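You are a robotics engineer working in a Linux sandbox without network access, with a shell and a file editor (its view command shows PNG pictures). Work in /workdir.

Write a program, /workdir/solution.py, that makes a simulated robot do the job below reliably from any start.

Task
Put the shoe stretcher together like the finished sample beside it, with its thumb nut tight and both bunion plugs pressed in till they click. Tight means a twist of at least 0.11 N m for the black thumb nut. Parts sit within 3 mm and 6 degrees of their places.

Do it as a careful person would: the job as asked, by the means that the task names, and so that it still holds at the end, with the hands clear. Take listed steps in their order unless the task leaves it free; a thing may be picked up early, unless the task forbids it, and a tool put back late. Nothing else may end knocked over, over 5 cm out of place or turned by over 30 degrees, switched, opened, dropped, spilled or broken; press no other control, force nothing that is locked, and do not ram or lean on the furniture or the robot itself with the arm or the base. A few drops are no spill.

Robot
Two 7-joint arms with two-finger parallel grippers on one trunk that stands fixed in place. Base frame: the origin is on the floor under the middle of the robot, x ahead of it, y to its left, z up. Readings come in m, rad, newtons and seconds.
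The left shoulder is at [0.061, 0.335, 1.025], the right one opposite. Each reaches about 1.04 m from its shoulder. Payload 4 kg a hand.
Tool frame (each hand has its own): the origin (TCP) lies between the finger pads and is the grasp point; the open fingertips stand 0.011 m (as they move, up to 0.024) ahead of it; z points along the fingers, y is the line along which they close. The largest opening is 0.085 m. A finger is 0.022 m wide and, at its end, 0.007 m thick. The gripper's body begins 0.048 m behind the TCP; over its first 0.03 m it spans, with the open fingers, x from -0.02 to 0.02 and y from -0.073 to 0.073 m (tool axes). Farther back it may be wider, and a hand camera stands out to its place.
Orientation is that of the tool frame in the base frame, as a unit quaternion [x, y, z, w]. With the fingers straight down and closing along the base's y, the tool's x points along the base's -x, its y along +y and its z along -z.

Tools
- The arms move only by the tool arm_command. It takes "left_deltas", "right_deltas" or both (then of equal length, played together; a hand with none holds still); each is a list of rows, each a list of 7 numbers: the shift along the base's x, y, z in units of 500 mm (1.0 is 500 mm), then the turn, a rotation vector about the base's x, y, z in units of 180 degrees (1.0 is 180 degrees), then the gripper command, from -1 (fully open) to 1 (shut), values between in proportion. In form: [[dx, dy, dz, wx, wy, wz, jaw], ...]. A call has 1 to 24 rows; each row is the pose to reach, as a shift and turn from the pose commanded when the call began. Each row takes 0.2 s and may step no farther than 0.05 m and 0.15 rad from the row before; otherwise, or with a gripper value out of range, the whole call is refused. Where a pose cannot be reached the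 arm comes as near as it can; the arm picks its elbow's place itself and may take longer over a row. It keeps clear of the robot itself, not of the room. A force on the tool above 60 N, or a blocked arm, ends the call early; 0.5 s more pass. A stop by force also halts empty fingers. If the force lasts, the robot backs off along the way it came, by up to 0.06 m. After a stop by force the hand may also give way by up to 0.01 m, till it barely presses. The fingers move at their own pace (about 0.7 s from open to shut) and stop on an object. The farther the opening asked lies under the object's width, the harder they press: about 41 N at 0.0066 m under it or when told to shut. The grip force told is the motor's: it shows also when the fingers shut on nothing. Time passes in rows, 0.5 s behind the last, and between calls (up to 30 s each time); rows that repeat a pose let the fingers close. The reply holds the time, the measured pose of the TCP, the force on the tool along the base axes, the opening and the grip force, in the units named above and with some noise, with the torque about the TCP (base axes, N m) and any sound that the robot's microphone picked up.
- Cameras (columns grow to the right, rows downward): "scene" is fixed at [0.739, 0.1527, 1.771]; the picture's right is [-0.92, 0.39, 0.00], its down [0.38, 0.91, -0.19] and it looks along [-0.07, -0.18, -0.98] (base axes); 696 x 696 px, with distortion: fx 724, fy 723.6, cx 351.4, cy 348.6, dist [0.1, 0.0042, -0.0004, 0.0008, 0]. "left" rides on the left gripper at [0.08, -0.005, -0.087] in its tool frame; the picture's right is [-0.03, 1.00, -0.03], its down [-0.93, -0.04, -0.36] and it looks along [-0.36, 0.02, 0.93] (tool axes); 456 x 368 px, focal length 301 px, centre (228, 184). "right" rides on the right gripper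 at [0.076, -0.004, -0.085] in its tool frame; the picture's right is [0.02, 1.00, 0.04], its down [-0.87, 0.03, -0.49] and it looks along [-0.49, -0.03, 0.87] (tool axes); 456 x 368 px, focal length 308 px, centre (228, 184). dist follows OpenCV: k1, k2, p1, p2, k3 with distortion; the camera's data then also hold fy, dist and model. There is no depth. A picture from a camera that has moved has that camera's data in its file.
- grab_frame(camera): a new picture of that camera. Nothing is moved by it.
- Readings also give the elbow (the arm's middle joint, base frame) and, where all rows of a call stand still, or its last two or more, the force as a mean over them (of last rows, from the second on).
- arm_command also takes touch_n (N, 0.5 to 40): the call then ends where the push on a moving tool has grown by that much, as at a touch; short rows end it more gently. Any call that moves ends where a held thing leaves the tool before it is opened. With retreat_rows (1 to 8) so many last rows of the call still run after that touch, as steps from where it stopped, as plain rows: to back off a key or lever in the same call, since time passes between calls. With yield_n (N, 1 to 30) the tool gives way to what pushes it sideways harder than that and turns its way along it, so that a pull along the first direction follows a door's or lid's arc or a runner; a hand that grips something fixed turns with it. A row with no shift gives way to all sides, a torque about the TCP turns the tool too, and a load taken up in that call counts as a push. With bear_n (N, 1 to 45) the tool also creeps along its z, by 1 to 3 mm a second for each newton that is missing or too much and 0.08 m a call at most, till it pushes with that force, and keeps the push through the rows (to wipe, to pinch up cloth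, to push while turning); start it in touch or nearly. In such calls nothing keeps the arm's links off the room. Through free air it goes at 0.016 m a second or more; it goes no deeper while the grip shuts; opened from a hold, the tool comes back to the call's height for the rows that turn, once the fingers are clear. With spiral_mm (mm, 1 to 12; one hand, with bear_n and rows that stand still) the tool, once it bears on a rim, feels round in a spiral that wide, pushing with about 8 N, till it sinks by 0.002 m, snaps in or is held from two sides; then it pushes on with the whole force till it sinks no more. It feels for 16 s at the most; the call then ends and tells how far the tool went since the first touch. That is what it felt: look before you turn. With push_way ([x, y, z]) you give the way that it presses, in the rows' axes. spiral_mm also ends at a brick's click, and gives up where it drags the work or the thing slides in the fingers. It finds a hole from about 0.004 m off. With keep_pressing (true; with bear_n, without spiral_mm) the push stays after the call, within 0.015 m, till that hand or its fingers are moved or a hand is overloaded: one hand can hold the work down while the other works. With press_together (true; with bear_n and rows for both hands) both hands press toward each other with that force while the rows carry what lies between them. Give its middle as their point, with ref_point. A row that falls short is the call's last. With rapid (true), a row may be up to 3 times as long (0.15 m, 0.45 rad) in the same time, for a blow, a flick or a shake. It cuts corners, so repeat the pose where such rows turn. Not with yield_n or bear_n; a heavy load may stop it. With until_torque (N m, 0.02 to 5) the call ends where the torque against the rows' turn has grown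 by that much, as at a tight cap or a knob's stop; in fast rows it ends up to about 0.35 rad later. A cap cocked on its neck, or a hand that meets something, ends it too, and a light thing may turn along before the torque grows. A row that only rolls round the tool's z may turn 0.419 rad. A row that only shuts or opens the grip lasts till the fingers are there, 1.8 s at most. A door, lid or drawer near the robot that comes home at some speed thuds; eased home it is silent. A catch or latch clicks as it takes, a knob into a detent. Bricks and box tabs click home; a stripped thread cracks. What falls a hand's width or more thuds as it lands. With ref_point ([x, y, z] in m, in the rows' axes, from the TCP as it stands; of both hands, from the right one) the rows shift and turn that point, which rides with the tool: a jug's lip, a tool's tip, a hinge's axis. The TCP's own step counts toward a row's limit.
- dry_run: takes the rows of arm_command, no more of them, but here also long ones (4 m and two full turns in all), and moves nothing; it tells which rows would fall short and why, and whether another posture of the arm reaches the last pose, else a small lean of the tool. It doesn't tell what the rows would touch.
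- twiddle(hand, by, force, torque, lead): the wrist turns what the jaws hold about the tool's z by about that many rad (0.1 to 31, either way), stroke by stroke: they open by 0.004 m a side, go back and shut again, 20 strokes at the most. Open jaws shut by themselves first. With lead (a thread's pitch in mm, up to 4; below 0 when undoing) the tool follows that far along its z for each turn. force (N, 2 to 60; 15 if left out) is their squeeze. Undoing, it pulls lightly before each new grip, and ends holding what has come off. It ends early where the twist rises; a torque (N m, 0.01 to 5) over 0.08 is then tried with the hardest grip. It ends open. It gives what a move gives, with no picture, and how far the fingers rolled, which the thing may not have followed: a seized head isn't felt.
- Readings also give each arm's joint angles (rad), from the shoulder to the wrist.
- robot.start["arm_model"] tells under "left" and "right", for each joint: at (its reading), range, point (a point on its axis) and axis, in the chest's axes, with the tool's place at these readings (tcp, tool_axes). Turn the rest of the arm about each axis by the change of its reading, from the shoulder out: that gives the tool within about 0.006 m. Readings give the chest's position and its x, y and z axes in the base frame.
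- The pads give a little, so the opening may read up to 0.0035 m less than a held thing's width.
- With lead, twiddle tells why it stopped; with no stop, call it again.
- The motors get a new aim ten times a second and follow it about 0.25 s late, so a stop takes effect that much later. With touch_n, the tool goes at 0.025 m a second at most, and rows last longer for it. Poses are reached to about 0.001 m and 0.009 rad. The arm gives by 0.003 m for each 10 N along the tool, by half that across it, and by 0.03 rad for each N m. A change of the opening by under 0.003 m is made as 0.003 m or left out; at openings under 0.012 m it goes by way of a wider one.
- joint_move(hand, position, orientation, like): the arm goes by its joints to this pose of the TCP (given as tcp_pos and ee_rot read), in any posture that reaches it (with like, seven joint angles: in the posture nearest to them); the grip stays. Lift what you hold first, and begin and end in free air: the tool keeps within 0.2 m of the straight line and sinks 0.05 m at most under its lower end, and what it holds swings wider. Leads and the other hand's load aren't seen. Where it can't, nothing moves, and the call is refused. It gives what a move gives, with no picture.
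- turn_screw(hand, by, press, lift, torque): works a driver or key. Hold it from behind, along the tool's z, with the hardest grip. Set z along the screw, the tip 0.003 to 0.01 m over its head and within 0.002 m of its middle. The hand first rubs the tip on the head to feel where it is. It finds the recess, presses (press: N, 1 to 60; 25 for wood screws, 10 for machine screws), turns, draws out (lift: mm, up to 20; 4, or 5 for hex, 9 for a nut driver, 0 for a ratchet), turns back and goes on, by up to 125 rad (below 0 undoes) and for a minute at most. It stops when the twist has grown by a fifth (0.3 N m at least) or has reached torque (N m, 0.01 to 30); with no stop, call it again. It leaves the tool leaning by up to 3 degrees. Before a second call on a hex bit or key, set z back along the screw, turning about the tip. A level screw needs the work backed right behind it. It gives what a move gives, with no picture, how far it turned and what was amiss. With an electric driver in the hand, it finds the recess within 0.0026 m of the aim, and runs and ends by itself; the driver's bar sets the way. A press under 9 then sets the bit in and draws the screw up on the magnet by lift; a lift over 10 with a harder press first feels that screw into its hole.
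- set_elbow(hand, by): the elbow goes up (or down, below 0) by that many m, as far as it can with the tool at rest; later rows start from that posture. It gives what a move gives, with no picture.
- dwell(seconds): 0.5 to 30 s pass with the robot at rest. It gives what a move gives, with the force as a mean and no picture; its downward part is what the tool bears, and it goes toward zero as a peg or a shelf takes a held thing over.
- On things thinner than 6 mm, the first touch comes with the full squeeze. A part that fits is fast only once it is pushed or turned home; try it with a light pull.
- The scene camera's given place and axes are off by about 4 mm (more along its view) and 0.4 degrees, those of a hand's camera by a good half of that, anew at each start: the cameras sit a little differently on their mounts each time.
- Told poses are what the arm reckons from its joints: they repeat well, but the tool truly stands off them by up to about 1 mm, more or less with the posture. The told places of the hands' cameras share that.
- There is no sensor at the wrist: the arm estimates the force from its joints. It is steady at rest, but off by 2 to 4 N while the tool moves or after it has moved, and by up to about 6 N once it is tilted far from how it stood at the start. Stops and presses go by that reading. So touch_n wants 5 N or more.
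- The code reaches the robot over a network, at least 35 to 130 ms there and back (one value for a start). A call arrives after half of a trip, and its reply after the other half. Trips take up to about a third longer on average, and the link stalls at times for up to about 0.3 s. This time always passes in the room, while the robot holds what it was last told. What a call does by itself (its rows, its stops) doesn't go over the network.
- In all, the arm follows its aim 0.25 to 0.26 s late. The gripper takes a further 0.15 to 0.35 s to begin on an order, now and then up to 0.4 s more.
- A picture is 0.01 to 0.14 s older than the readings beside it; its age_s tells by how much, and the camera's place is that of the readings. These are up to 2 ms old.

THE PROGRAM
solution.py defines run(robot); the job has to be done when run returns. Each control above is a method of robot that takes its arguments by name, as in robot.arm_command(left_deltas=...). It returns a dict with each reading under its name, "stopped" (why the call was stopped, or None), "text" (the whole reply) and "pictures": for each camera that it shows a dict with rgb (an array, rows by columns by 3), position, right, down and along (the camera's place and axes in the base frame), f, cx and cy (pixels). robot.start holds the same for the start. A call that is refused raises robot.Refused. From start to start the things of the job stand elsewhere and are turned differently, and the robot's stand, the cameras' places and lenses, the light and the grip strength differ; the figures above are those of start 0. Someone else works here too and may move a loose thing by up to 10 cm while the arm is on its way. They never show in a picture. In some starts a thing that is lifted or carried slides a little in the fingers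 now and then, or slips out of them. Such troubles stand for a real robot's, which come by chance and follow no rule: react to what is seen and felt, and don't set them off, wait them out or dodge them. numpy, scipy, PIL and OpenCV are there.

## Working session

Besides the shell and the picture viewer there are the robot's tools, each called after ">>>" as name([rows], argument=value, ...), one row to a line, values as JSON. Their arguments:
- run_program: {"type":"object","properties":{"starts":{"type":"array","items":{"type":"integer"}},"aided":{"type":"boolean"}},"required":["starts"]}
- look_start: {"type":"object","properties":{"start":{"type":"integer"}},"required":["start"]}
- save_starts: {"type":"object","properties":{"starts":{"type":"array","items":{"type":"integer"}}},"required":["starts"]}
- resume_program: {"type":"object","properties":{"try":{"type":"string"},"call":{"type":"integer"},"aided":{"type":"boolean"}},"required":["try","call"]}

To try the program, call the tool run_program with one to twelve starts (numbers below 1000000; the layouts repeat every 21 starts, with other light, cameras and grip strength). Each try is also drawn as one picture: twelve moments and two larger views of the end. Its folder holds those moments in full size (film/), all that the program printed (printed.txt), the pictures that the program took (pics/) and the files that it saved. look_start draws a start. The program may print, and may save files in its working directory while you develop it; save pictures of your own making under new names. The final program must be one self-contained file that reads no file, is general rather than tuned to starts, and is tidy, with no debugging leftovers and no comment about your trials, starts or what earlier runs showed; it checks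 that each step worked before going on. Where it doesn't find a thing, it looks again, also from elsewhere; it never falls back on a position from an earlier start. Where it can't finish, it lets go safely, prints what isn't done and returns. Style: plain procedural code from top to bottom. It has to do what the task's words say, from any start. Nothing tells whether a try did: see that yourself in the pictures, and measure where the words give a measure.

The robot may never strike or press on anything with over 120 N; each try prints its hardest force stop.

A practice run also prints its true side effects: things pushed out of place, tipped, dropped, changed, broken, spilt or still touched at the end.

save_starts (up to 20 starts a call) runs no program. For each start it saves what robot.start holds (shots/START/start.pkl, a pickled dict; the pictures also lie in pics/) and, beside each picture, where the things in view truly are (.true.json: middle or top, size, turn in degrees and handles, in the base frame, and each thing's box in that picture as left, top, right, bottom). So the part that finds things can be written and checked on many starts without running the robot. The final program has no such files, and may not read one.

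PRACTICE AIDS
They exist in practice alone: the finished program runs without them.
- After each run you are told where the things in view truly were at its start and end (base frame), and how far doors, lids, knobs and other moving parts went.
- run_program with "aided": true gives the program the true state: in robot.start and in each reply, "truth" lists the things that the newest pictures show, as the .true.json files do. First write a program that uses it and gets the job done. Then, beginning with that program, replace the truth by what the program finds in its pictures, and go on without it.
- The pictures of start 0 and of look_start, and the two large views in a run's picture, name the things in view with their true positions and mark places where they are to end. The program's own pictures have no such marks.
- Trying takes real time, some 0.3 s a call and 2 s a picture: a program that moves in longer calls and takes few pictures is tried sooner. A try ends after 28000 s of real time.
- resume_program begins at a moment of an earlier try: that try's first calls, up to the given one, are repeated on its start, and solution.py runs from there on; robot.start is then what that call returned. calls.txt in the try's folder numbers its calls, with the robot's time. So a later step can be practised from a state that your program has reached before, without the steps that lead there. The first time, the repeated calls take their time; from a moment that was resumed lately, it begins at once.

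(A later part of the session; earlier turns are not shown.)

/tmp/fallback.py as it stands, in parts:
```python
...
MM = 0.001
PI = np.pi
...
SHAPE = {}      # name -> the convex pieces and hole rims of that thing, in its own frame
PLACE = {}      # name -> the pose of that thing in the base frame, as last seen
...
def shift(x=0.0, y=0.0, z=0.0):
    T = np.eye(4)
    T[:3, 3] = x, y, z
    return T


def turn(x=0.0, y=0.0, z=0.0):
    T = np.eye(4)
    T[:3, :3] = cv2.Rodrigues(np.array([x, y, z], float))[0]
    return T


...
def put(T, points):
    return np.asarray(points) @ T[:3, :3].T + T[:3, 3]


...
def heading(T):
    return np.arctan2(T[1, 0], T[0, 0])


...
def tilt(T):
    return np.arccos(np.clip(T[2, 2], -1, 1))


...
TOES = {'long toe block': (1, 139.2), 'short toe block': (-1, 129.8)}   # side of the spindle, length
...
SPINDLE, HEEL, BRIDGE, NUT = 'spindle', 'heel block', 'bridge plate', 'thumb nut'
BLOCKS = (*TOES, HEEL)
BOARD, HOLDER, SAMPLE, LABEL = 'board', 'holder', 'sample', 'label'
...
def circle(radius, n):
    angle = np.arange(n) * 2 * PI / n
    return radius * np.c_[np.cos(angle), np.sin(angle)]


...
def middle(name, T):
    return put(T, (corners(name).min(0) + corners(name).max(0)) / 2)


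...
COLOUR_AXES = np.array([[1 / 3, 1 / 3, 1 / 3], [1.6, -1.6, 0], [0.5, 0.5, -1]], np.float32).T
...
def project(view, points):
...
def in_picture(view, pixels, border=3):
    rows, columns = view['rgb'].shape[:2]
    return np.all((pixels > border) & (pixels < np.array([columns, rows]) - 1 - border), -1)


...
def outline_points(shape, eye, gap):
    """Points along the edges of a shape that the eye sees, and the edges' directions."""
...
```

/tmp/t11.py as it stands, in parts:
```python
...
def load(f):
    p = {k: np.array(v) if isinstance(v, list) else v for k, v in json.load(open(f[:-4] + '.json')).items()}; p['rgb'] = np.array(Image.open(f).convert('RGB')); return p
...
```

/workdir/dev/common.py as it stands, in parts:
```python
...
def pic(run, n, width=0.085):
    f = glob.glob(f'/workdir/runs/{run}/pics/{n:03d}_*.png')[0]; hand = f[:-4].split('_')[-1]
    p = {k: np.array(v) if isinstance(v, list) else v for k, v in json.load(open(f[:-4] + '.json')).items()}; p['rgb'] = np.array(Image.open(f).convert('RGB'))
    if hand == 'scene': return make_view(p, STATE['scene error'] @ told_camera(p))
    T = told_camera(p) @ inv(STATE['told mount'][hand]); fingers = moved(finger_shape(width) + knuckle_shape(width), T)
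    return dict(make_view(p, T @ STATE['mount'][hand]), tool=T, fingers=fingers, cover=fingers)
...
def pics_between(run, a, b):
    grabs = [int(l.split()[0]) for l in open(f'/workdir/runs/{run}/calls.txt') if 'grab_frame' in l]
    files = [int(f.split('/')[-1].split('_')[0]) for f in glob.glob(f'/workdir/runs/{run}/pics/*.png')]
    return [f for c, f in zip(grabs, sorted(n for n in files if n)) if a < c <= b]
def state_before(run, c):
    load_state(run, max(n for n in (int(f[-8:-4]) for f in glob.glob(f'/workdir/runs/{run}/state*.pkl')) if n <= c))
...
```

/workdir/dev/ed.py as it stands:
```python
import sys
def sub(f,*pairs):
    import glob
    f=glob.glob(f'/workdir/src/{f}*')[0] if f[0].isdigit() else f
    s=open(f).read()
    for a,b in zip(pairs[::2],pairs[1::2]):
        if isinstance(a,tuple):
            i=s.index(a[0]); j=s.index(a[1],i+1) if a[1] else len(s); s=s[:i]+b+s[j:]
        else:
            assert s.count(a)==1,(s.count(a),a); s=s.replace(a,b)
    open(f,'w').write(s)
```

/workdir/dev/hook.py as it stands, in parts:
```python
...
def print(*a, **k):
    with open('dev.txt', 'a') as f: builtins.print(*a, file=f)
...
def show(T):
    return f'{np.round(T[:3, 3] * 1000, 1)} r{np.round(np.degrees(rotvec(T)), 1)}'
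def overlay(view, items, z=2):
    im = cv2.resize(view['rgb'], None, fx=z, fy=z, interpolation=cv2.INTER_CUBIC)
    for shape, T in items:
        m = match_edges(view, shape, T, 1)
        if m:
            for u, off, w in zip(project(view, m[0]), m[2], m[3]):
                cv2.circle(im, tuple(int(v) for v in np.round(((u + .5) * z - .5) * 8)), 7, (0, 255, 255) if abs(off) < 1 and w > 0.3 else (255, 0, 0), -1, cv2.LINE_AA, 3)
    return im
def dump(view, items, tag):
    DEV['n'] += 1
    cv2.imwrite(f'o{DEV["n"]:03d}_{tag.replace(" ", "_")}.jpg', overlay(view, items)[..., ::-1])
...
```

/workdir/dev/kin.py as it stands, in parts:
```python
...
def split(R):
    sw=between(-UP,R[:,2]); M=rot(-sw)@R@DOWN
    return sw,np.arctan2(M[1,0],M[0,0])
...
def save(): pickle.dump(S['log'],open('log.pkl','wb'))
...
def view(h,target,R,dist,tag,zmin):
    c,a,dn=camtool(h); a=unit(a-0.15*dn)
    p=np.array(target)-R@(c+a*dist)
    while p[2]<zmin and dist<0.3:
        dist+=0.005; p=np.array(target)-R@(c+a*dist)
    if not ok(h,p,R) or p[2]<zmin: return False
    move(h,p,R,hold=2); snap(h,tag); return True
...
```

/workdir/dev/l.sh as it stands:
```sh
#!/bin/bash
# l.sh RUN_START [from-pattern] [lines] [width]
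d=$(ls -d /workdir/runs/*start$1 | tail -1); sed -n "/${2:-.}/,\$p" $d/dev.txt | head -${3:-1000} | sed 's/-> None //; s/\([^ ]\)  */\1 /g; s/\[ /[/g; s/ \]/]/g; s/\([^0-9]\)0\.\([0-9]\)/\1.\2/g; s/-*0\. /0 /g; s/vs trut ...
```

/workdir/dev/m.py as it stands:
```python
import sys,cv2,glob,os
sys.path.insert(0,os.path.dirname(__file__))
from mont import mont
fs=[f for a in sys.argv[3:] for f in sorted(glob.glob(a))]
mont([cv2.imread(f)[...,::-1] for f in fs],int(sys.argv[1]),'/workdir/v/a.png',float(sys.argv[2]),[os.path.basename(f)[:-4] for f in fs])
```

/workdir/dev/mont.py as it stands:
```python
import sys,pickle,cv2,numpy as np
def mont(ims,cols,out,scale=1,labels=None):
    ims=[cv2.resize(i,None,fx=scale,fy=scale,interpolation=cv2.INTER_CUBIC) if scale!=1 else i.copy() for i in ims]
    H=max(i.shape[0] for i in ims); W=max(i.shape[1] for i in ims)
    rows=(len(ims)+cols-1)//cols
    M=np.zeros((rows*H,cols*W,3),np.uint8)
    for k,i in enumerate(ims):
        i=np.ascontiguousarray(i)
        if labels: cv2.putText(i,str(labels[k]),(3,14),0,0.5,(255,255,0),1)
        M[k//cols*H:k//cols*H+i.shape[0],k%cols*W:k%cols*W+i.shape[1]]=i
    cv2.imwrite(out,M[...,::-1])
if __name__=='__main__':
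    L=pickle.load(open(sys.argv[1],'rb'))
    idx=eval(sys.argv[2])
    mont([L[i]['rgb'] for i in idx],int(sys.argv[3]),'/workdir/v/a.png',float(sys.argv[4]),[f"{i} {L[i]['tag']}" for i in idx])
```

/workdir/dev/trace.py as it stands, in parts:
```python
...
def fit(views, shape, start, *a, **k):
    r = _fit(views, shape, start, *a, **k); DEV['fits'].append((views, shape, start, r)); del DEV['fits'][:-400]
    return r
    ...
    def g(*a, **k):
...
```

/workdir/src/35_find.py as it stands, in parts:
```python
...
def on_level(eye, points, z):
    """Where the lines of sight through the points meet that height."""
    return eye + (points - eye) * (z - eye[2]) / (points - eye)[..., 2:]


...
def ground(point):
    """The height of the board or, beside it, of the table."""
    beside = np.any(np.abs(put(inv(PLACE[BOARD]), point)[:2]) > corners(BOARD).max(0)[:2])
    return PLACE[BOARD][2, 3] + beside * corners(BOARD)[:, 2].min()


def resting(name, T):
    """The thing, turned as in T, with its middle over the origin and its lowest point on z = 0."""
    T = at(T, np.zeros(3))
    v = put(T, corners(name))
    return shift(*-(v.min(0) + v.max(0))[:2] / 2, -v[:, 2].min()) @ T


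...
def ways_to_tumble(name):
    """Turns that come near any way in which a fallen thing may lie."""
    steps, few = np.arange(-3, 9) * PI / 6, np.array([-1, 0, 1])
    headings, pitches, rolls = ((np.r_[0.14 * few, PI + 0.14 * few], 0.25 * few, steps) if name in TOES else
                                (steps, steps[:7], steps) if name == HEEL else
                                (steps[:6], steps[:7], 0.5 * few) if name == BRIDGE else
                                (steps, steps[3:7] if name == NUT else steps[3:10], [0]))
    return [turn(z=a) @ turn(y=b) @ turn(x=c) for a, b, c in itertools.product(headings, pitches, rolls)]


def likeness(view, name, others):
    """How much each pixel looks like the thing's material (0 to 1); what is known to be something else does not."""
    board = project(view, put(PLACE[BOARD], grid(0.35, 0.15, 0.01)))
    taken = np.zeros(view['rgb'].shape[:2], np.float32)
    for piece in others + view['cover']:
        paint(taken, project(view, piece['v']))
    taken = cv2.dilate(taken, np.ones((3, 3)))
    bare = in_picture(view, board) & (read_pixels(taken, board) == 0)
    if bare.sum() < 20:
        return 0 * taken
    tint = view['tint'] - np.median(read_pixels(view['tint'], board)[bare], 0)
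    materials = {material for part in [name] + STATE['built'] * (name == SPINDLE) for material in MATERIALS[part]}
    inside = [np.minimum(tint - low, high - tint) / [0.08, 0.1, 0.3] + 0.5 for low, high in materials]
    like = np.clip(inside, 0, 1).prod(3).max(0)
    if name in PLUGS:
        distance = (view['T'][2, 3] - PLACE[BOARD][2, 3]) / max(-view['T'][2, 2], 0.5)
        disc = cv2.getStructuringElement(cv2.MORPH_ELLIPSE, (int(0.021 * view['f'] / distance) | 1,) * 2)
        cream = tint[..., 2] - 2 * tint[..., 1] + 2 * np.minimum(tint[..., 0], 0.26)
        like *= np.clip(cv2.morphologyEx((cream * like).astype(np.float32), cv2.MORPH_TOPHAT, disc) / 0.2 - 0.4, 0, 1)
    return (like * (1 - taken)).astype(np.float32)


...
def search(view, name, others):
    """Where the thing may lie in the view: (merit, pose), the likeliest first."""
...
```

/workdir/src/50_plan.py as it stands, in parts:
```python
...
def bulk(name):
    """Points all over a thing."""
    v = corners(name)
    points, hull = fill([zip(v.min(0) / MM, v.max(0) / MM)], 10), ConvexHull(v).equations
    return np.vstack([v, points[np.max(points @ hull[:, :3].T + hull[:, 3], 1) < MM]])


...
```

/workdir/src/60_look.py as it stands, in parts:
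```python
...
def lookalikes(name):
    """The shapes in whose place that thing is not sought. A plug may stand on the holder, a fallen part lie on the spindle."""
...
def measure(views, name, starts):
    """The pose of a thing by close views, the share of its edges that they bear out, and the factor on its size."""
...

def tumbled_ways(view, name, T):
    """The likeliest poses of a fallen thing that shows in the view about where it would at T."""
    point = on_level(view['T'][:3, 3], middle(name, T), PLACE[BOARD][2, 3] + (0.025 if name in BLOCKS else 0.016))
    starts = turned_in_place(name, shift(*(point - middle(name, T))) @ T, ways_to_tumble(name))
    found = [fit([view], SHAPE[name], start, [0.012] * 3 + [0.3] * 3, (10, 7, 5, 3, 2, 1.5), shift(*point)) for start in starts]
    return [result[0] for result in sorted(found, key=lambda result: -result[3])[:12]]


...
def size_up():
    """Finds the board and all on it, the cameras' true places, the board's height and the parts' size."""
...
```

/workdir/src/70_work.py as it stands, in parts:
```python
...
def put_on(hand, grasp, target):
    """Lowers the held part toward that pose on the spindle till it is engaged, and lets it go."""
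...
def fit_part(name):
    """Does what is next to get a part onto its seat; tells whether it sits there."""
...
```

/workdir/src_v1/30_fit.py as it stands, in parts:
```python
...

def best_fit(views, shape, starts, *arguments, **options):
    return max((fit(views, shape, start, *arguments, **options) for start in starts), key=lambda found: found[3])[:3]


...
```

View /workdir/v/a.png

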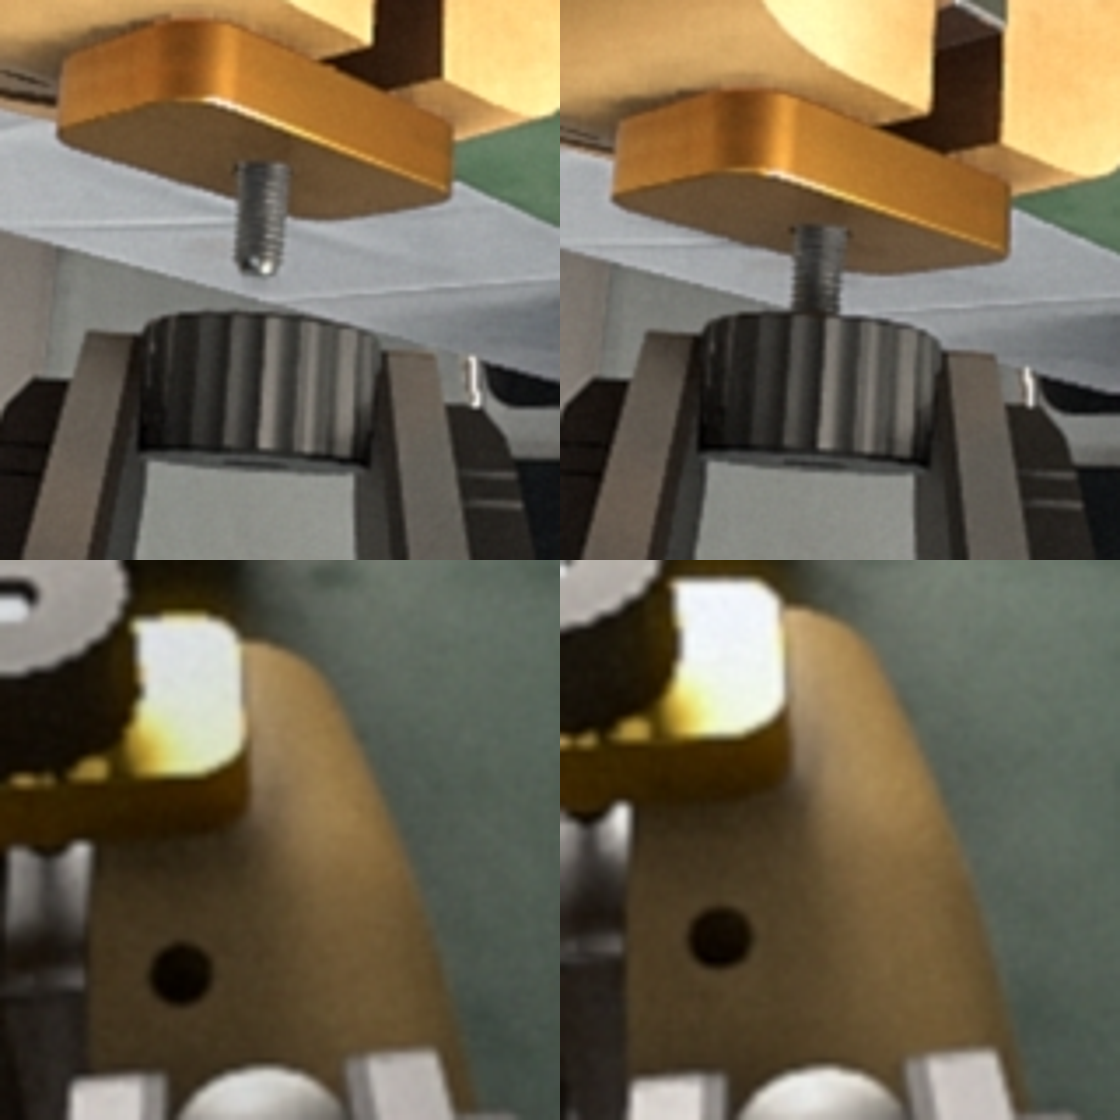

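```bash
cd /workdir && python3 - <<'P'
import glob,re
import numpy as np
rows=[]
for f in sorted(glob.glob('/workdir/runs/0[3-9]*/dev.txt')):
    cur=None;touched=False;seq=[]
    for l in open(f):
        s=l.strip()
        if s.startswith(('fit_part(','tighten')): cur=s; seq=[]
        if cur and 'plug' in cur:
            if s.startswith('put_on('): g=re.findall(r'r\[(.*?)\]',s); g=(round(float(g[0].split()[1])),round(float(g[1].split()[2])))
            if s.startswith('lower'): touched=s.startswith('lower 12'); df=s.split('dF')[1]
            elif s.startswith('miss') and touched:
                seq.append([float(x) for x in re.findall(r'-?\d+\.?\d*',s)]); touched=False
            elif (s.startswith('off_seat ->') or 'put_on -> RAISED' in s) and seq:
                v=re.findall(r'-?\d+\.?\d*',s)
                rows.append((seq[-1][2],seq[-1][:2],len(seq),g,'X' if 'RAISED' in s else v[2]+'/'+str(round((float(v[3])**2+float(v[4])**2)**.5)),f.split('/')[-2].replace('_start',':'),df.split('#')[-1])); seq=[]
print(len(rows))
for r in sorted(rows):
    if r[0]>7.2 or r[4]=='X' or float(r[4].split('/')[0])>6.9: print(*r)
z=np.array([(r[0],float(r[4].split('/')[0])) for r in rows if r[4]!='X']); print(np.histogram(z[:,1],np.arange(2,10,.5)))
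for key in sorted({r[3][0] for r in rows}):
    x=[r[0] for r in rows if r[3][0]==key]; print(key,len(x),np.mean(x).round(1),np.std(x).round(1))
P
```

```text
168
4.4 [-1.5, 0.3] 1 (114, 165) X 054:900071 694
5.9 [0.4, -0.5] 1 (-105, -60) X 046:740010 513
6.3 [0.1, 1.1] 1 (-105, -60) 7./1 045:730002 1003
6.4 [0.0, 0.6] 1 (-110, 0) 7.5/2 046:740007 804
7.0 [-0.7, -0.0] 1 (-110, 0) 7.2/1 031:300024 410
7.2 [0.2, 0.5] 1 (-114, 0) 7.3/1 030:300006 662
7.3 [-0.1, -0.2] 1 (-114, 0) 6.7/1 031:300023 439
7.3 [0.5, -0.3] 1 (-114, -30) 5./2 041:620008 674
7.4 [-0.4, -0.4] 1 (-114, 0) 7.3/1 030:300011 375
7.4 [-0.4, -0.2] 1 (-110, 0) 6.8/1 056:760004 590
7.4 [-0.2, -0.2] 1 (-114, 0) 6.8/0 030:300013 390
7.4 [-0.1, 0.0] 1 (-105, -60) 7.5/2 054:900052 695
7.4 [-0.0, 0.0] 1 (-114, 0) 6.6/1 032:300013 525
7.4 [0.1, 0.1] 1 (-114, 0) 7.7/3 030:300008 430
7.4 [0.1, 0.8] 1 (-114, 0) 6.9/0 045:730002 895
7.5 [0.2, -0.2] 1 (-114, 0) 6.3/1 035:511002 529
7.5 [0.5, -0.1] 1 (-105, -15) 5.9/2 054:900035 601
7.6 [-0.0, 0.2] 1 (-114, 0) 6./1 032:300025 534
7.6 [0.3, -0.4] 1 (-114, 0) 6.7/0 032:300019 619
7.6 [0.5, -0.1] 1 (-110, 0) 6.6/1 035:511007 814
7.6 [0.5, 0.4] 1 (-110, 0) 6.2/2 046:740007 661
7.6 [0.6, -0.1] 1 (-114, 0) 6./0 031:300018 402
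7.6 [0.8, -0.4] 1 (-114, 0) 5.6/0 056:760005 540
7.6 [0.8, -0.3] 1 (-114, 0) 6.9/1 041:620007 1021
7.7 [-0.6, 0.3] 1 (-105, -15) 6./3 045:730012 925
7.7 [-0.1, 0.1] 1 (-114, -15) 7.3/1 046:740005 792
7.7 [0.2, -0.9] 2 (-105, -60) 6.2/1 031:300022 768
7.7 [0.4, 0.3] 1 (-114, 0) 6.5/0 056:900071 732
7.7 [0.7, 0.2] 1 (-110, 0) 7.4/1 035:511005 787
7.8 [0.2, 0.6] 1 (-110, 0) 7.5/2 031:300025 467
7.8 [0.4, -0.1] 1 (-110, 0) 6.9/1 056:900028 769
7.9 [-0.2, -0.1] 1 (-105, -15) 5.9/2 046:740008 578
7.9 [-0.1, -0.0] 1 (-110, 0) 7.7/1 031:300020 520
7.9 [-0.0, -0.1] 1 (-114, 0) 6.6/0 045:730005 839
7.9 [0.2, -0.4] 2 (-110, 0) 7.5/1 046:740011 612
7.9 [0.5, 0.2] 2 (-114, 0) 5.4/1 046:740009 796
7.9 [0.6, 0.5] 1 (114, 180) 6.9/1 030:300014 532
8.0 [-0.1, 0.1] 1 (-114, 0) 6.6/2 030:300038 598
8.0 [-0.0, -0.7] 1 (-110, 0) 7.2/1 032:300011 504
8.0 [-0.0, 0.2] 1 (-110, 0) 7.1/1 031:300025 377
8.1 [-0.2, -0.2] 1 (-110, 0) 7.2/2 035:511005 666
8.1 [0.1, -0.2] 1 (-105, -105) 6.9/1 054:900022 894
8.1 [0.7, 0.3] 1 (-114, 0) 7.7/3 054:900013 749
8.2 [0.2, 0.3] 1 (-110, 0) 7.3/0 032:300025 621
8.2 [0.4, 0.6] 1 (-110, 0) X 056:760003 576
8.2 [0.7, 0.3] 1 (-110, 0) 7.7/1 056:760008 691
8.3 [0.1, -0.3] 1 (-110, 0) 7.2/1 056:900027 532
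8.3 [0.1, -0.1] 1 (-110, -15) 7.8/1 045:730003 927
8.4 [-0.3, 0.6] 1 (-110, 0) 6.9/1 041:620006 669
8.5 [-0.4, 0.3] 1 (-110, 0) 7.5/2 031:300015 607
8.5 [0.4, 0.0] 1 (-110, 0) 7.2/0 035:511003 714
8.5 [0.9, -0.4] 1 (-114, 0) 7.1/1 030:300007 505
8.7 [0.1, -0.1] 1 (-110, 0) 7.7/2 045:730012 1077
8.8 [0.6, 0.2] 1 (-110, 0) 6.4/3 056:900027 674
8.8 [0.8, -0.2] 1 (-114, 0) 7.2/0 046:740004 693
8.9 [0.7, -0.3] 1 (-110, 0) 8./1 031:300015 488
9.0 [0.1, 0.2] 1 (-110, 0) 7.1/2 041:620006 524
9.0 [0.4, 0.1] 2 (-110, 0) 8.2/2 046:740006 605
9.4 [0.7, 0.6] 1 (-105, -60) 8.1/2 056:760002 532
(array([ 2,  1,  4,  4,  4, 13, 39, 29, 16, 22, 15, 11,  3,  0,  0]), array([2. , 2.5, 3. , 3.5, 4. , 4.5, 5. , 5.5, 6. , 6.5, 7. , 7.5, 8. ,
       8.5, 9. , 9.5]))
-157 3 3.9 0.1
-114 53 6.9 0.8
-110 42 7.1 1.6
-105 64 5.9 1.3
114 4 5.4 1.5
180 2 3.6 0.3
```

```bash
cd /workdir && python3 dev/m.py 2 0.8 runs/056_start760003/o10[0123]_*.jpg
```

```text
(no output)
```

View /workdir/v/a.png

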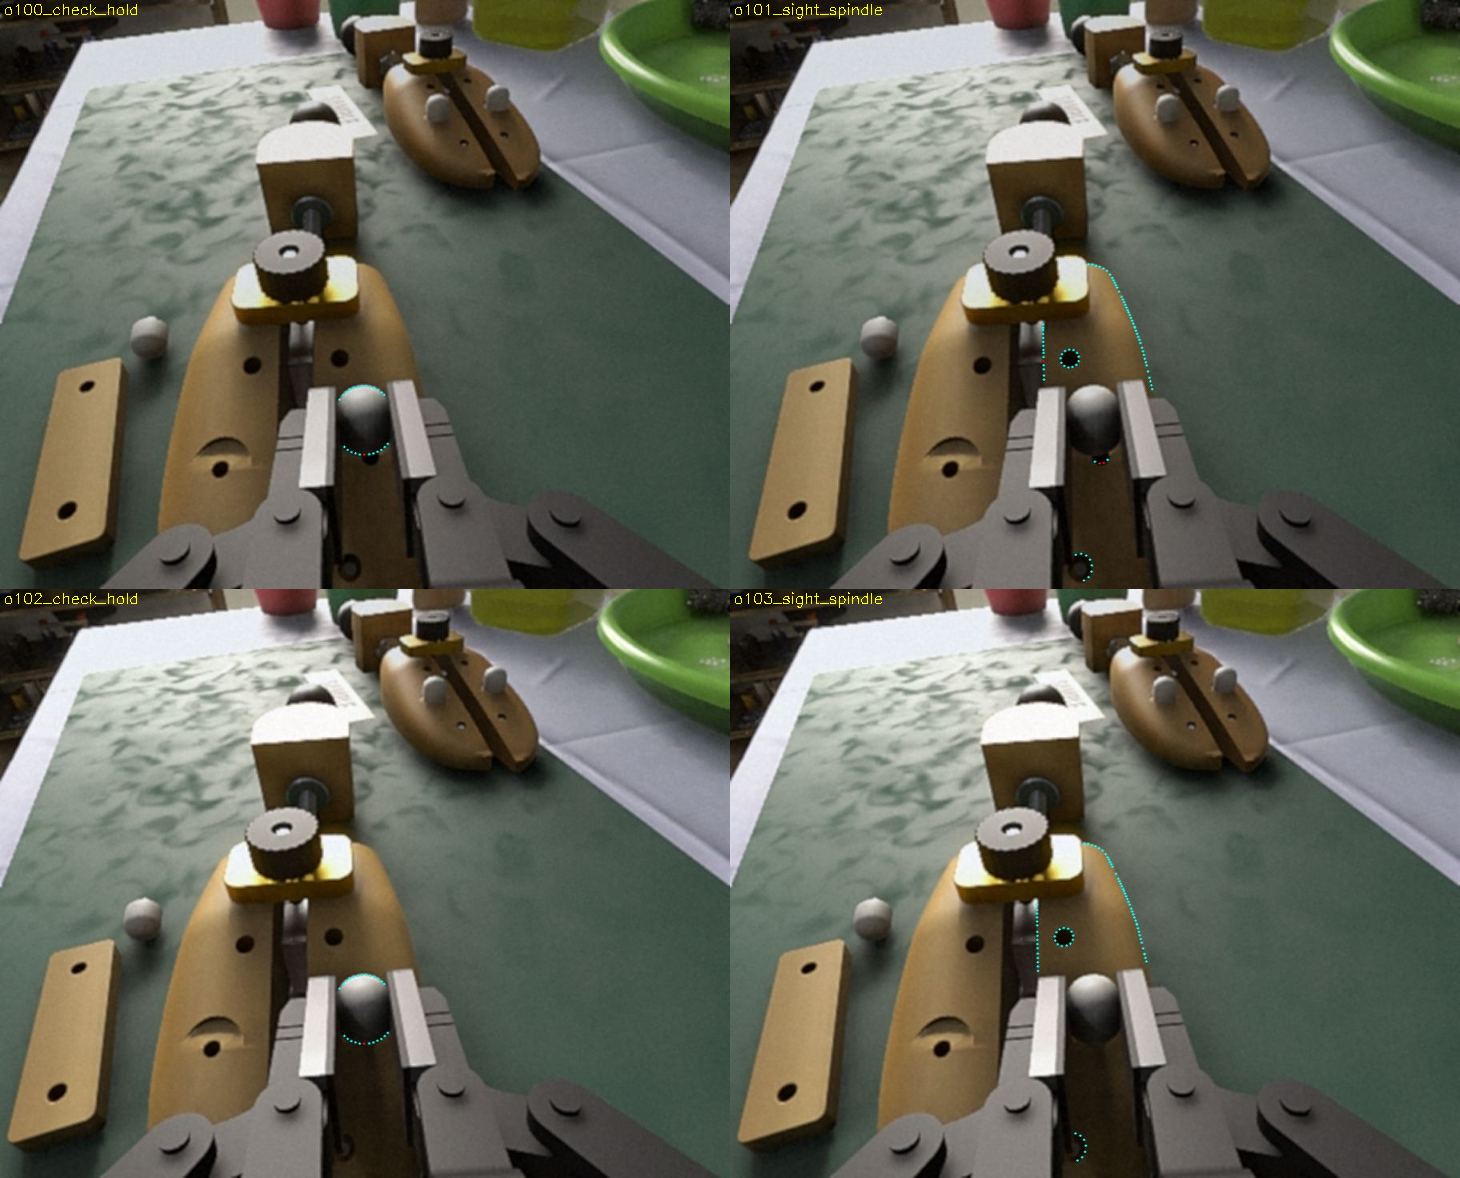

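```bash
cd /workdir && dev/l.sh 760001 "take(.*long" 44 200 | grep -v "note_missing() -> .$\|inspect ->\|fit_part ->\|measure(spindle" | cut -c1-150; d=runs/056_start760001; n=$(dev/l.sh 760001 "has slipped" 30 | grep "measure(long" | head -4 | tail -1 | grep -o "o[0-9]*$"); python3 dev/m.py 2 0.9 $d/${n}_*.jpg $(ls $d/pics/*scene*.png | tail -1)
```

```text
 take(right, long, G<[-8.7 10.3 30.] r[0 -162.8 -0.] c.5 o56>) #74 t=125.2
  lower 8N -> False left [.7 .2 -.5] dF [.2 .3 -.3] #89
 take share .95 moved [.2 .1 -.6] r[0 0 -.1] o015
 put_on(right, G<[-8.7 10.3 30.] r[0 -162.8 -0.] c.5 o56>, [57.4 14.9 2.9] r[0 0 -0.]) #93 t=153.5
  check_hold(right) share .96 moved [.3 .2 -.1] r[0 -.3 .1] o016
  FOLLOW right at [690 -199.9 847.] r[-115. -120.7 -17.7] [.65 1.18 1.33] goal [680.7 -200.5 847.2] r[-115.1 -120.6 -17.4] [.64 1.16 1.32] [-.298 1.17
 put_on -> RAISED
long: the long toe has slipped out of the right hand
clear_hands() #99 t=161.5
fit_part(long) #100 t=165.3
 note_missing() -> . +long [797. -179.]
 inspect(spindle) #101 t=165.3
 inspect(long) #111 t=177.8
  measure(long) -> ([800.3 -181.8 734.4] r[1.6 10.6 73.5], .2223, 1) share .22 moved [-2.9 -3.7 -3.2] r[7.7 6.4 -9.6] o020
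  measure(long) -> ([791.3 -204.9 738.3] r[-18.4 15.4 -95.9], .3026, 1) share .30 moved [2. -4.4 .8] r[-21.1 -2.9 -1.9] o021
  measure(long) -> ([777.8 -200.3 751.2] r[-37.6 26.1 -108.8], .4477, 1) share .45 moved [1.4 -.4 -.4] r[1.2 -.1 3.9] o022
  measure(long) -> ([777.3 -200.2 751.6] r[-37.3 26. -108.5], .4578, 1) share .46 moved [2.4 .3 0.] r[.2 0 .3] o023
long: the long toe is not where it seemed to be
clear_hands() #120 t=189.2
fit_part(long) #121 t=207.0
 note_missing() -> . +long [793. -217.]
 inspect(spindle) #122 t=207.0
 inspect(long) #131 t=217.8
  measure(long) -> ([791.2 -213.3 737.6] r[7.8 13.3 80.3], .241, 1) share .24 moved [3.4 1.8 -0.] r[13.5 4.4 -2.9] o027
  measure(long) -> ([787.8 -208.8 740.7] r[10.8 14.8 80.1], .2328, 1) share .23 moved [3.7 4.7 2.4] r[3. -.8 .2] o028
  measure(long) -> ([836.4 -215. 729.] r[-29.9 -56.9 70.7], .4554, 1) share .46 moved [2.1 -.5 -6.6] r[-1.1 -4.3 .3] o029
  measure(long) -> ([839.9 -212.3 726.8] r[-24.7 -62.1 73.4], .5016, 1) share .50 moved [1.9 -.5 -4.5] r[-13.2 -7. .5] o030
  measure(long) -> ([839.1 -211.9 728.1] r[-25.4 -63.1 73.3], .5257, 1) share .53 moved [-.1 1.5 0.] r[-1. -.4 .3] o031
long: the long toe is not where it seemed to be
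clear_hands() #140 t=229.9
fit_part(long) #141 t=249.2
```

View /workdir/v/a.png

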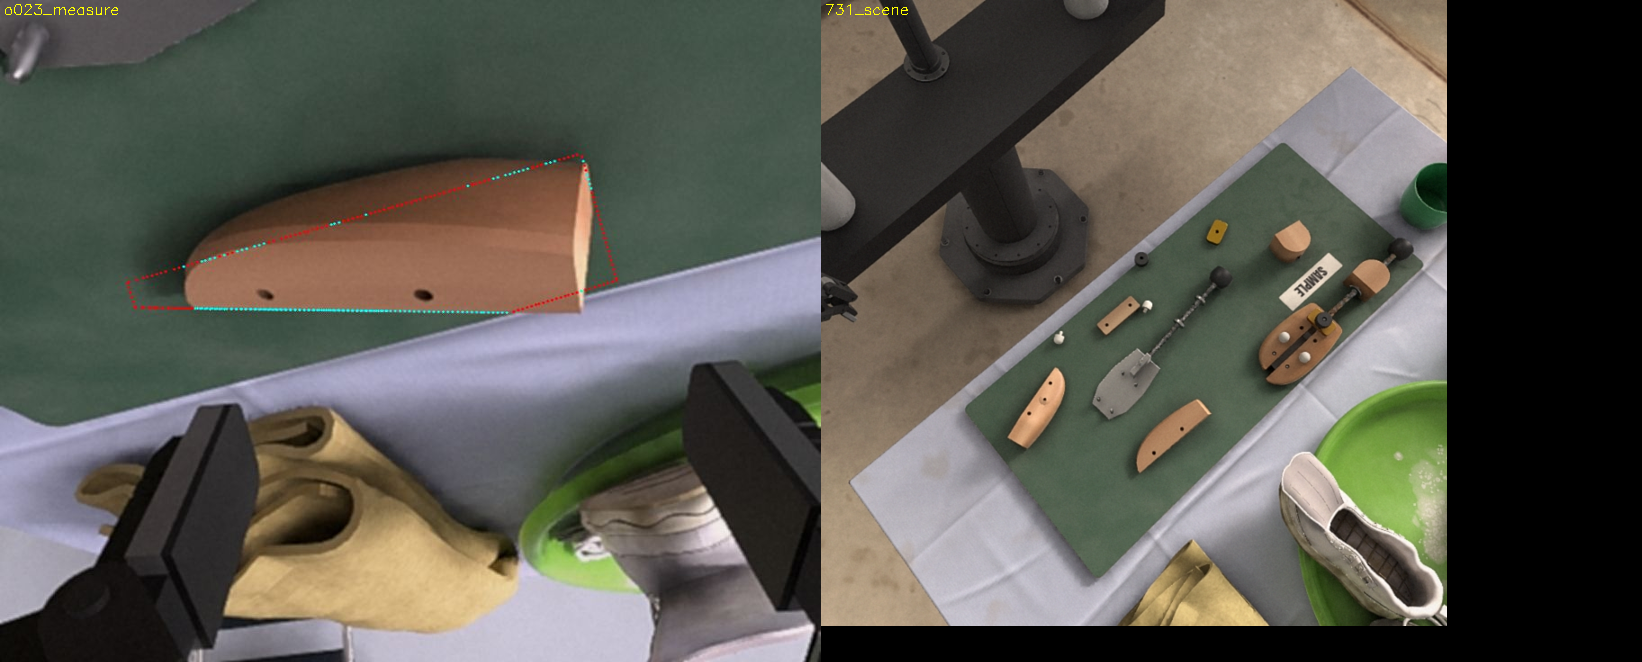

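```bash
cd /workdir && sed -n '/^def template/,$p' src/35_find.py; cat > /tmp/t1.py <<'P'
exec(open('/workdir/dev/common.py').read())
run='056_start760001'; name='long toe block'
state_before(run,100); ns=pics_between(run,111,120); views=[pic(run,n) for n in ns]; print(ns)
z=PLACE[BOARD][2,3]
best=[]
for dx,dy,p in itertools.product((-.01,0,.01),(-.01,0,.01),(0.3,-0.3,0)):
    T=shift(0.785+dx,-0.201+dy,z)@turn(z=np.radians(-98))@resting(name,turn(y=p)@turn(x=PI))
    best.append(fit(views,SHAPE[name],T,[0.012]*3+[0.3]*3,(10,7,5,3,2,1.5,1)))
best.sort(key=lambda r:-r[3]); T=best[0][0]; print(show(T),[round(b[1],2) for b in best], Rotation.from_matrix(T[:3,:3]).as_euler('ZYX',True), middle(name,T))
print('single view',fit(views[-1:],SHAPE[name],T,[0.012]*3+[0.3]*3,(10,7,5,3,2,1.5))[1:])
for m,R in search(views[-1],name,lookalikes(name)): print(m,show(R),middle(name,R))
Image.fromarray(np.hstack([overlay(v,[(SHAPE[name],T)],1) for v in views])).save('v/a.png')
P
python3 /tmp/t1.py
```

```text
def template(shape, sight, half, cell):
    """Weights that ask for the shape's silhouette to be filled and for a band round it to be empty."""
    inside = np.zeros((2 * half + 1,) * 2, np.float32)
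    for piece in shape:
        paint(inside, (piece['v'][:, :2] - piece['v'][:, 2:] * sight[:2] / sight[2]) / cell + half)
    band = cv2.dilate(inside, np.ones((3, 3)), iterations=3) - inside
    return inside / inside.sum() - 0.7 * band / band.sum()


def candidates(view, name, others, count):
    """The places on the board and beside it whose colour and outline suit the thing best: (score, point, heading)."""
    shape = moved(SHAPE[name], resting(name, ways_to_lie(name)[0]))
    v = np.vstack([piece['v'] for piece in shape])
    radius, waist = norm(v[:, :2], axis=1).max(), min(v[:, 2].max() / 2, 0.02)
    cell = max(1.5 * MM, radius / 40)
    level = PLACE[BOARD] @ shift(z=waist)
    points = put(level, grid(0.63, 0.28, cell) if may_have_rolled(name) else grid(0.45, 0.24, cell))
    pixels, steep = project(view, points), unit(view['T'][:3, 3] - points)[..., 2] > 0.5 * may_have_rolled(name)
    field = read_pixels(likeness(view, name, others), pixels) * in_picture(view, pixels, 0) * steep
    headings = np.linspace(0, 2 * PI, int(radius / 1.5 / MM) if radius > 0.02 else 1, endpoint=False)
    sight = level[:3, :3].T @ view['T'][:3, 2]
    scores = np.array([cv2.filter2D(field, -1, template(moved(shape, turn(z=a) @ shift(z=-waist)), sight,
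                                                        int((radius + waist) / cell) + 4, cell)) for a in headings])
    inner, found = np.all(np.abs(put(inv(level), points)[..., :2]) < corners(BOARD).max(0)[:2], 2), []
    for best in (scores.max(0) * inner, scores.max(0) * ~inner):
        for _ in range(count):
            row, column = np.unravel_index(best.argmax(), best.shape)
            found.append((best[row, column], points[row, column], heading(level) + headings[scores[:, row, column].argmax()]))
            best[norm(points - points[row, column], axis=2) < min(1.2 * radius, 0.04)] = 0
    return [place for place in found if place[0] > (0.15 if name in STATE['tumbled'] else 0.25)]


def search(view, name, others):
    """Where the thing may lie in the view: (merit, pose), the likeliest first."""
    found, offsets = [], MM * np.array([(0, 0)] + [(5, 0), (-5, 0), (0, 5), (0, -5)] * (name in BLOCKS))
    for score, point, angle in candidates(view, name, others, 10 if name in PLUGS else 3):
        foot = on_level(view['T'][:3, 3], point, point[2] + ground(point) - PLACE[BOARD][2, 3])
        starts = [shift(*(foot[:2] + offset), ground(point)) @ turn(z=angle) @ resting(name, way)
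                  for offset in offsets for way in ways_to_lie(name)]
        T, share, _ = best_fit([view], SHAPE[name], starts, [4 * MM, 4 * MM, 0, 0, 0, 0.3], (4, 3, 2, 1.5, 1, 1),
                               growth=STATE['size doubt'])
        found.append((share * np.sqrt(score), T))
    return sorted(found, key=lambda result: -result[0])


[131, 135, 138]
[ 792.8 -211.   764.8] r[-109.1  124.4   11.8] [np.float64(0.86), np.float64(0.86), np.float64(0.86), np.float64(0.86), np.float64(0.58), np.float64(0.53), np.float64(0.54), np.float64(0.48), np.float64(0.39), np.float64(0.29), np.float64(0.28), np.float64(0.27), np.float64(0.28), np.float64(0.26), np.float64(0.24), np.float64(0.23), np.float64(0.24), np.float64(0.23), np.float64(0.22), np.float64(0.21), np.float64(0.21), np.float64(0.2), np.float64(0.2), np.float64(0.21), np.float64(0.2), np.float64(0.18), np.float64(0.17)] [ -97.0611   15.9912 -176.7055] [ 0.785  -0.1993  0.7458]
single view (np.float64(0.946415221847301), np.float64(0.9999999999998062), np.float64(205.1157058210392))
0.3622427701303117 [ 951.7 -359.   725.7] r[ -0.   -0.  116.3] [ 0.9446 -0.368   0.7463]
0.25491443444211914 [ 939.2 -322.7  725.7] r[   0.    -0.  -114.4] [ 0.9506 -0.3225  0.7463]
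0.19189923321628347 [ 819.5 -162.3  737.6] r[ 0.  -0.  36.6] [ 0.8093 -0.1569  0.7582]
0.1884459476820468 [ 790.5 -197.8  737.6] r[  0.    0.  -95.6] [ 0.8013 -0.1939  0.7582]
0.18398891050824487 [ 794.2 -239.8  737.6] r[  0.   -0.  -95.4] [ 0.805  -0.2359  0.7582]
0.1684890998190516 [ 913.3 -328.3  725.7] r[  0.    0.  126.1] [ 0.9079 -0.3384  0.7463]
```

View /workdir/v/a.png

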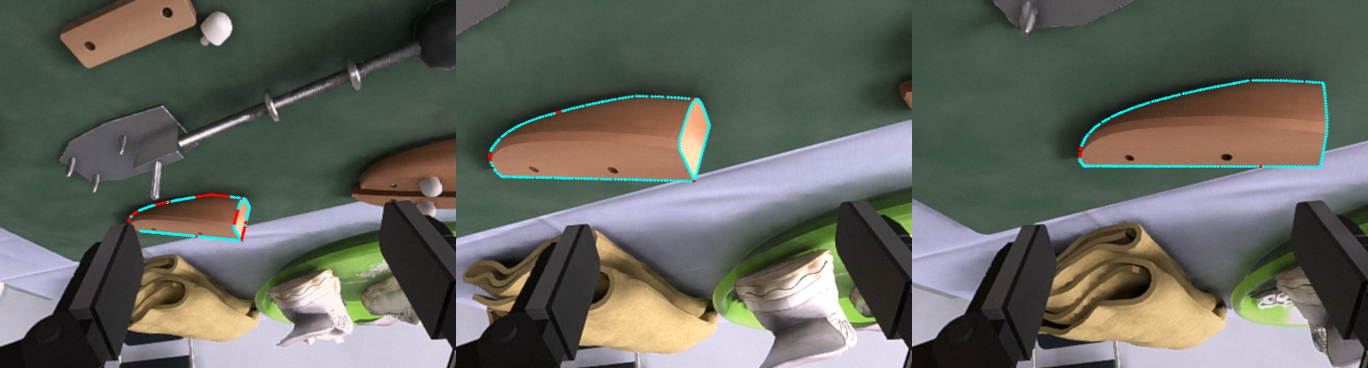

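```bash
cd /workdir && cat > /tmp/e1.py <<'P'
exec(open('dev/ed.py').read())
sub('30','''def best_fit(views''','''def edge_maps(view, border):
    """For each of eight directions, how clear an edge runs that way near each pixel (0 to 1), with an empty border round it."""
    right, down = (cv2.Sobel(view['light'], -1, *order) @ COLOUR_AXES / 8 for order in ((1, 0), (0, 1)))
    maps = []
    for cos, sin in circle(1, 16)[:8]:
        slope = np.maximum(norm(down * cos - right * sin, axis=2) - 2 * norm(right * cos + down * sin, axis=2), 0)
        contrast = (slope / (view['light'].mean(2) + 0.02)) ** 2
        maps.append(np.pad(cv2.GaussianBlur(cv2.dilate(contrast / (contrast + 0.02), np.ones((5, 5))), (0, 0), 2), border))
    return np.array(maps, np.float32)


def slide_onto_edges(view, shape, poses, reach=42):
    """The poses, each shifted across the view by up to that many pixels to where its outline suits best; the best first."""
    maps, eye, found = edge_maps(view, reach), view['T'][:3, 3], []
    windows = np.lib.stride_tricks.sliding_window_view(maps, (2 * reach + 1,) * 2, (1, 2))[..., ::3, ::3]
    for T in poses:
        pixel_size = (T[:3, 3] - eye) @ view['T'][:3, 2] / view['f']
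        points, ways = outline_points(shape, put(inv(T), eye), max(5 * pixel_size, MM))
        pixels = project(view, put(T, points))
        along, seen = project(view, put(T, points + 1e-3 * ways)) - pixels, in_picture(view, pixels)
        directions = np.round(np.arctan2(along[:, 1], along[:, 0]) * 8 / PI).astype(int) % 8
        columns, rows = pixels.round().astype(int).T
        scores = windows[directions[seen], rows[seen], columns[seen]].sum(0)
        down, right = pixel_size * (3 * np.array(np.unravel_index(scores.argmax(), scores.shape)) - reach)
        found.append((scores.max() ** 2 / (len(points) + 1), shift(*view['T'][:3, :2] @ [right, down]) @ T))
    return [T for _, T in sorted(found, key=lambda result: -result[0])]


def best_fit(views''')
P
python3 /tmp/e1.py; cat > /tmp/cases.py <<'P'
exec(open('/workdir/dev/common.py').read())
cases=[]
for f in sorted(glob.glob('/workdir/runs/0[3-9]*/dev.txt')):
    run=f.split('/')[-2]
    if run.startswith('055'): continue
    L=open(f).read().split('\n'); fallen=None
    if not L[0].startswith('size_up() #0 t=0'): continue
    for i,l in enumerate(L):
        m=re.search(r'the ([a-z ]+) (has slipped|is not on the spindle)',l)
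        if m: fallen=m[1]
        m=re.match(r'fit_part\(.*#(\d+)',l)
        if m: c0=int(m[1])
        m=re.match(r'\s*inspect\(([a-z ]+)\) #(\d+)',l)
        if m and m[1]==fallen and fallen!=SPINDLE:
            j=i+1; last=None
            while 'inspect ->' not in L[j]:
                x=re.match(r'\s*measure\(([a-z ]+)\) -> \(\[(.*?)\] r\[(.*?)\], ([\d.]+)',L[j]); last=x or last; j+=1
            if last and 'RAISED' not in L[j]:
                T=shift(*np.array(last[2].split(),float)*MM)@turn(*np.radians(np.array(last[3].split(),float)))
                cases.append((run,fallen,c0,int(m[2]),T,float(last[4]))); fallen=None
T=shift(.7928,-.211,.7648)@turn(*np.radians([-109.1,124.4,11.8]))
cases+=[('056_start760001','long toe block',a,b,T,0.86) for a,b in ((100,111),(121,131))]
pickle.dump(cases,open('/tmp/cases.pkl','wb'))
print(len(cases)); print([(c[1][:5],round(np.degrees(tilt(c[4])))) for c in cases])
P
python3 /tmp/cases.py
```

```text
43
[('long ', 0), ('long ', 0), ('secon', 89), ('long ', 0), ('bridg', 0), ('secon', 89), ('thumb', 0), ('short', 0), ('short', 0), ('short', 0), ('heel ', 15), ('secon', 90), ('heel ', 90), ('heel ', 90), ('thumb', 0), ('short', 0), ('bridg', 0), ('short', 164), ('bridg', 0), ('short', 0), ('heel ', 0), ('thumb', 0), ('heel ', 0), ('bridg', 0), ('long ', 0), ('long ', 7), ('long ', 0), ('heel ', 0), ('heel ', 0), ('long ', 0), ('short', 0), ('long ', 0), ('heel ', 57), ('heel ', 90), ('short', 164), ('short', 14), ('secon', 89), ('short', 0), ('first', 88), ('bridg', 0), ('long ', 0), ('long ', 164), ('long ', 164)]
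```

```bash
cd /workdir && sed -n '/^def ways_to_tumble/,/^def likeness/p' src/35_find.py | head -8 | sed 's/ways_to_tumble/old_ways_to_tumble/' > /tmp/old.py && sed -n '/^def tumbled_ways/,/^def inspect/p' src/60_look.py | head -6 | sed 's/ways_to_tumble/old_ways_to_tumble/; s/def tumbled_ways/def old_tumbled_ways/' >> /tmp/old.py && cat > /tmp/e1.py <<'P'
exec(open('dev/ed.py').read())
sub('35',("    steps, few = np.arange(-3, 9)","def likeness"),'''    steps, few = np.arange(-4, 12) * PI / 8, np.arange(-2, 3)
    headings, pitches, rolls = ((np.r_[0.12 * few, PI + 0.12 * few], 0.14 * few, steps) if name in TOES else
                                (steps, steps[:9], steps) if name == HEEL else
                                (steps[:8], steps[:9], 0.3 * few) if name == BRIDGE else
                                (steps, steps[4:9] if name == NUT else steps[4:13], [0]))
    return [turn(z=a) @ turn(y=b) @ turn(x=c) for a, b, c in itertools.product(headings, pitches, rolls)]


''')
sub('60',("    point = on_level(view['T'][:3, 3], middle(name, T), PLACE[BOARD]","    return [result[0] for result in sorted(found"),
'''    centre, level, starts = bulk(name).mean(0), shift(z=ground(T[:3, 3]) + 5 * MM) @ turn(z=heading(T)), []
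    for way in ways_to_tumble(name):
        lying = level @ resting(name, way)
        point = put(lying, centre)
        starts.append(shift(*on_level(view['T'][:3, 3], put(T, centre), point[2]) - point) @ lying)
    found = [fit([view], SHAPE[name], start, [0.012] * 3 + [0.3] * 3, (7, 5, 3, 2, 1.5), shift(*put(start, centre)))
             for start in slide_onto_edges(view, SHAPE[name], starts, 45 if name in BLOCKS else 24)[:80]]
''')
sub('30','poses, reach=42):','poses, reach):')
P
python3 /tmp/e1.py; cat > /tmp/t2.py <<'P'
exec(open('/workdir/dev/common.py').read()); exec(open('/tmp/old.py').read())
cases=pickle.load(open('/tmp/cases.pkl','rb')); rng=np.random.default_rng(1)
cases=[c for i,c in enumerate(cases) if tilt(c[4])>0.1 or i%4==0]
for run,name,c0,c,T,sh in cases[int(sys.argv[1])::2]:
    state_before(run,c0); PLACE.pop(name,None); ns=pics_between(run,c,c+20)[:3]; views=[pic(run,n) for n in ns]
    out={'old':[],'new':[]}; tt={'old':0,'new':0}
    for k in range(3):
        p=put(T,bulk(name).mean(0))[:2]+rng.normal(0,0.008 if name in BLOCKS else 0.004,2)
        h=heading(T)+rng.normal(0,0.12)+PI*rng.integers(2) if name in TOES else rng.uniform(0,6.3)
        R=turn(z=h)@resting(name,turn()); R=shift(*(p-put(R,bulk(name).mean(0))[:2]),ground(T[:3,3]))@R
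        for key,f in (('old',old_tumbled_ways),('new',tumbled_ways)):
            t=time.time(); X,s,_=measure(views,name,f(views[-1],name,R)); tt[key]+=time.time()-t; out[key].append(int(100*s))
    print(run[-6:],name[:5],round(np.degrees(tilt(T))),int(100*sh),out,[round(x/3) for x in tt.values()],flush=True)
P
(timeout 570 python3 /tmp/t2.py 0 & timeout 570 python3 /tmp/t2.py 1; wait)
```

```text
300018 secon 89 89 {'old': [84, 82, 84], 'new': [83, 83, 84]} [1, 1]
300022 secon 89 93 {'old': [92, 91, 91], 'new': [92, 90, 91]} [1, 1]
300006 long  0 90 {'old': [88, 88, 88], 'new': [88, 88, 88]} [4, 2]
300022 bridg 0 91 {'old': [92, 92, 92], 'new': [92, 91, 92]} [2, 1]
300010 short 0 80 {'old': [65, 29, 65], 'new': [65, 66, 65]} [4, 2]
511004 secon 90 88 {'old': [84, 83, 83], 'new': [83, 84, 82]} [1, 1]
300010 heel  15 89 {'old': [66, 85, 22], 'new': [85, 85, 25]} [14, 3]
511006 heel  90 89 {'old': [89, 89, 89], 'new': [89, 89, 89]} [14, 3]
511005 heel  90 92 {'old': [85, 32, 35], 'new': [85, 85, 85]} [14, 3]
620007 short 164 90 {'old': [93, 93, 93], 'new': [93, 93, 93]} [3, 2]
511010 bridg 0 86 {'old': [91, 91, 91], 'new': [91, 91, 91]} [2, 1]
730012 long  0 91 {'old': [87, 87, 87], 'new': [87, 87, 87]} [4, 2]
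730007 heel  0 91 {'old': [68, 68, 68], 'new': [68, 68, 68]} [13, 3]
740009 heel  0 85 {'old': [85, 31, 86], 'new': [86, 85, 86]} [13, 3]
740003 long  7 96 {'old': [43, 95, 95], 'new': [95, 95, 95]} [3, 2]
900027 heel  90 87 {'old': [89, 89, 89], 'new': [44, 59, 43]} [12, 3]
900027 heel  57 92 {'old': [92, 92, 93], 'new': [92, 93, 93]} [13, 3]
900051 short 14 78 {'old': [80, 80, 26], 'new': [80, 80, 80]} [4, 2]
900051 short 164 91 {'old': [34, 93, 40], 'new': [93, 93, 93]} [4, 2]
760003 first 88 85 {'old': [83, 84, 51], 'new': [84, 85, 84]} [1, 1]
900051 secon 89 85 {'old': [87, 88, 66], 'new': [88, 88, 87]} [1, 1]
760001 long  164 86 {'old': [86, 86, 48], 'new': [86, 86, 86]} [4, 2]
900071 long  0 88 {'old': [44, 91, 91], 'new': [91, 91, 91]} [4, 2]
760001 long  164 86 {'old': [49, 58, 81], 'new': [81, 81, 81]} [3, 2]
```

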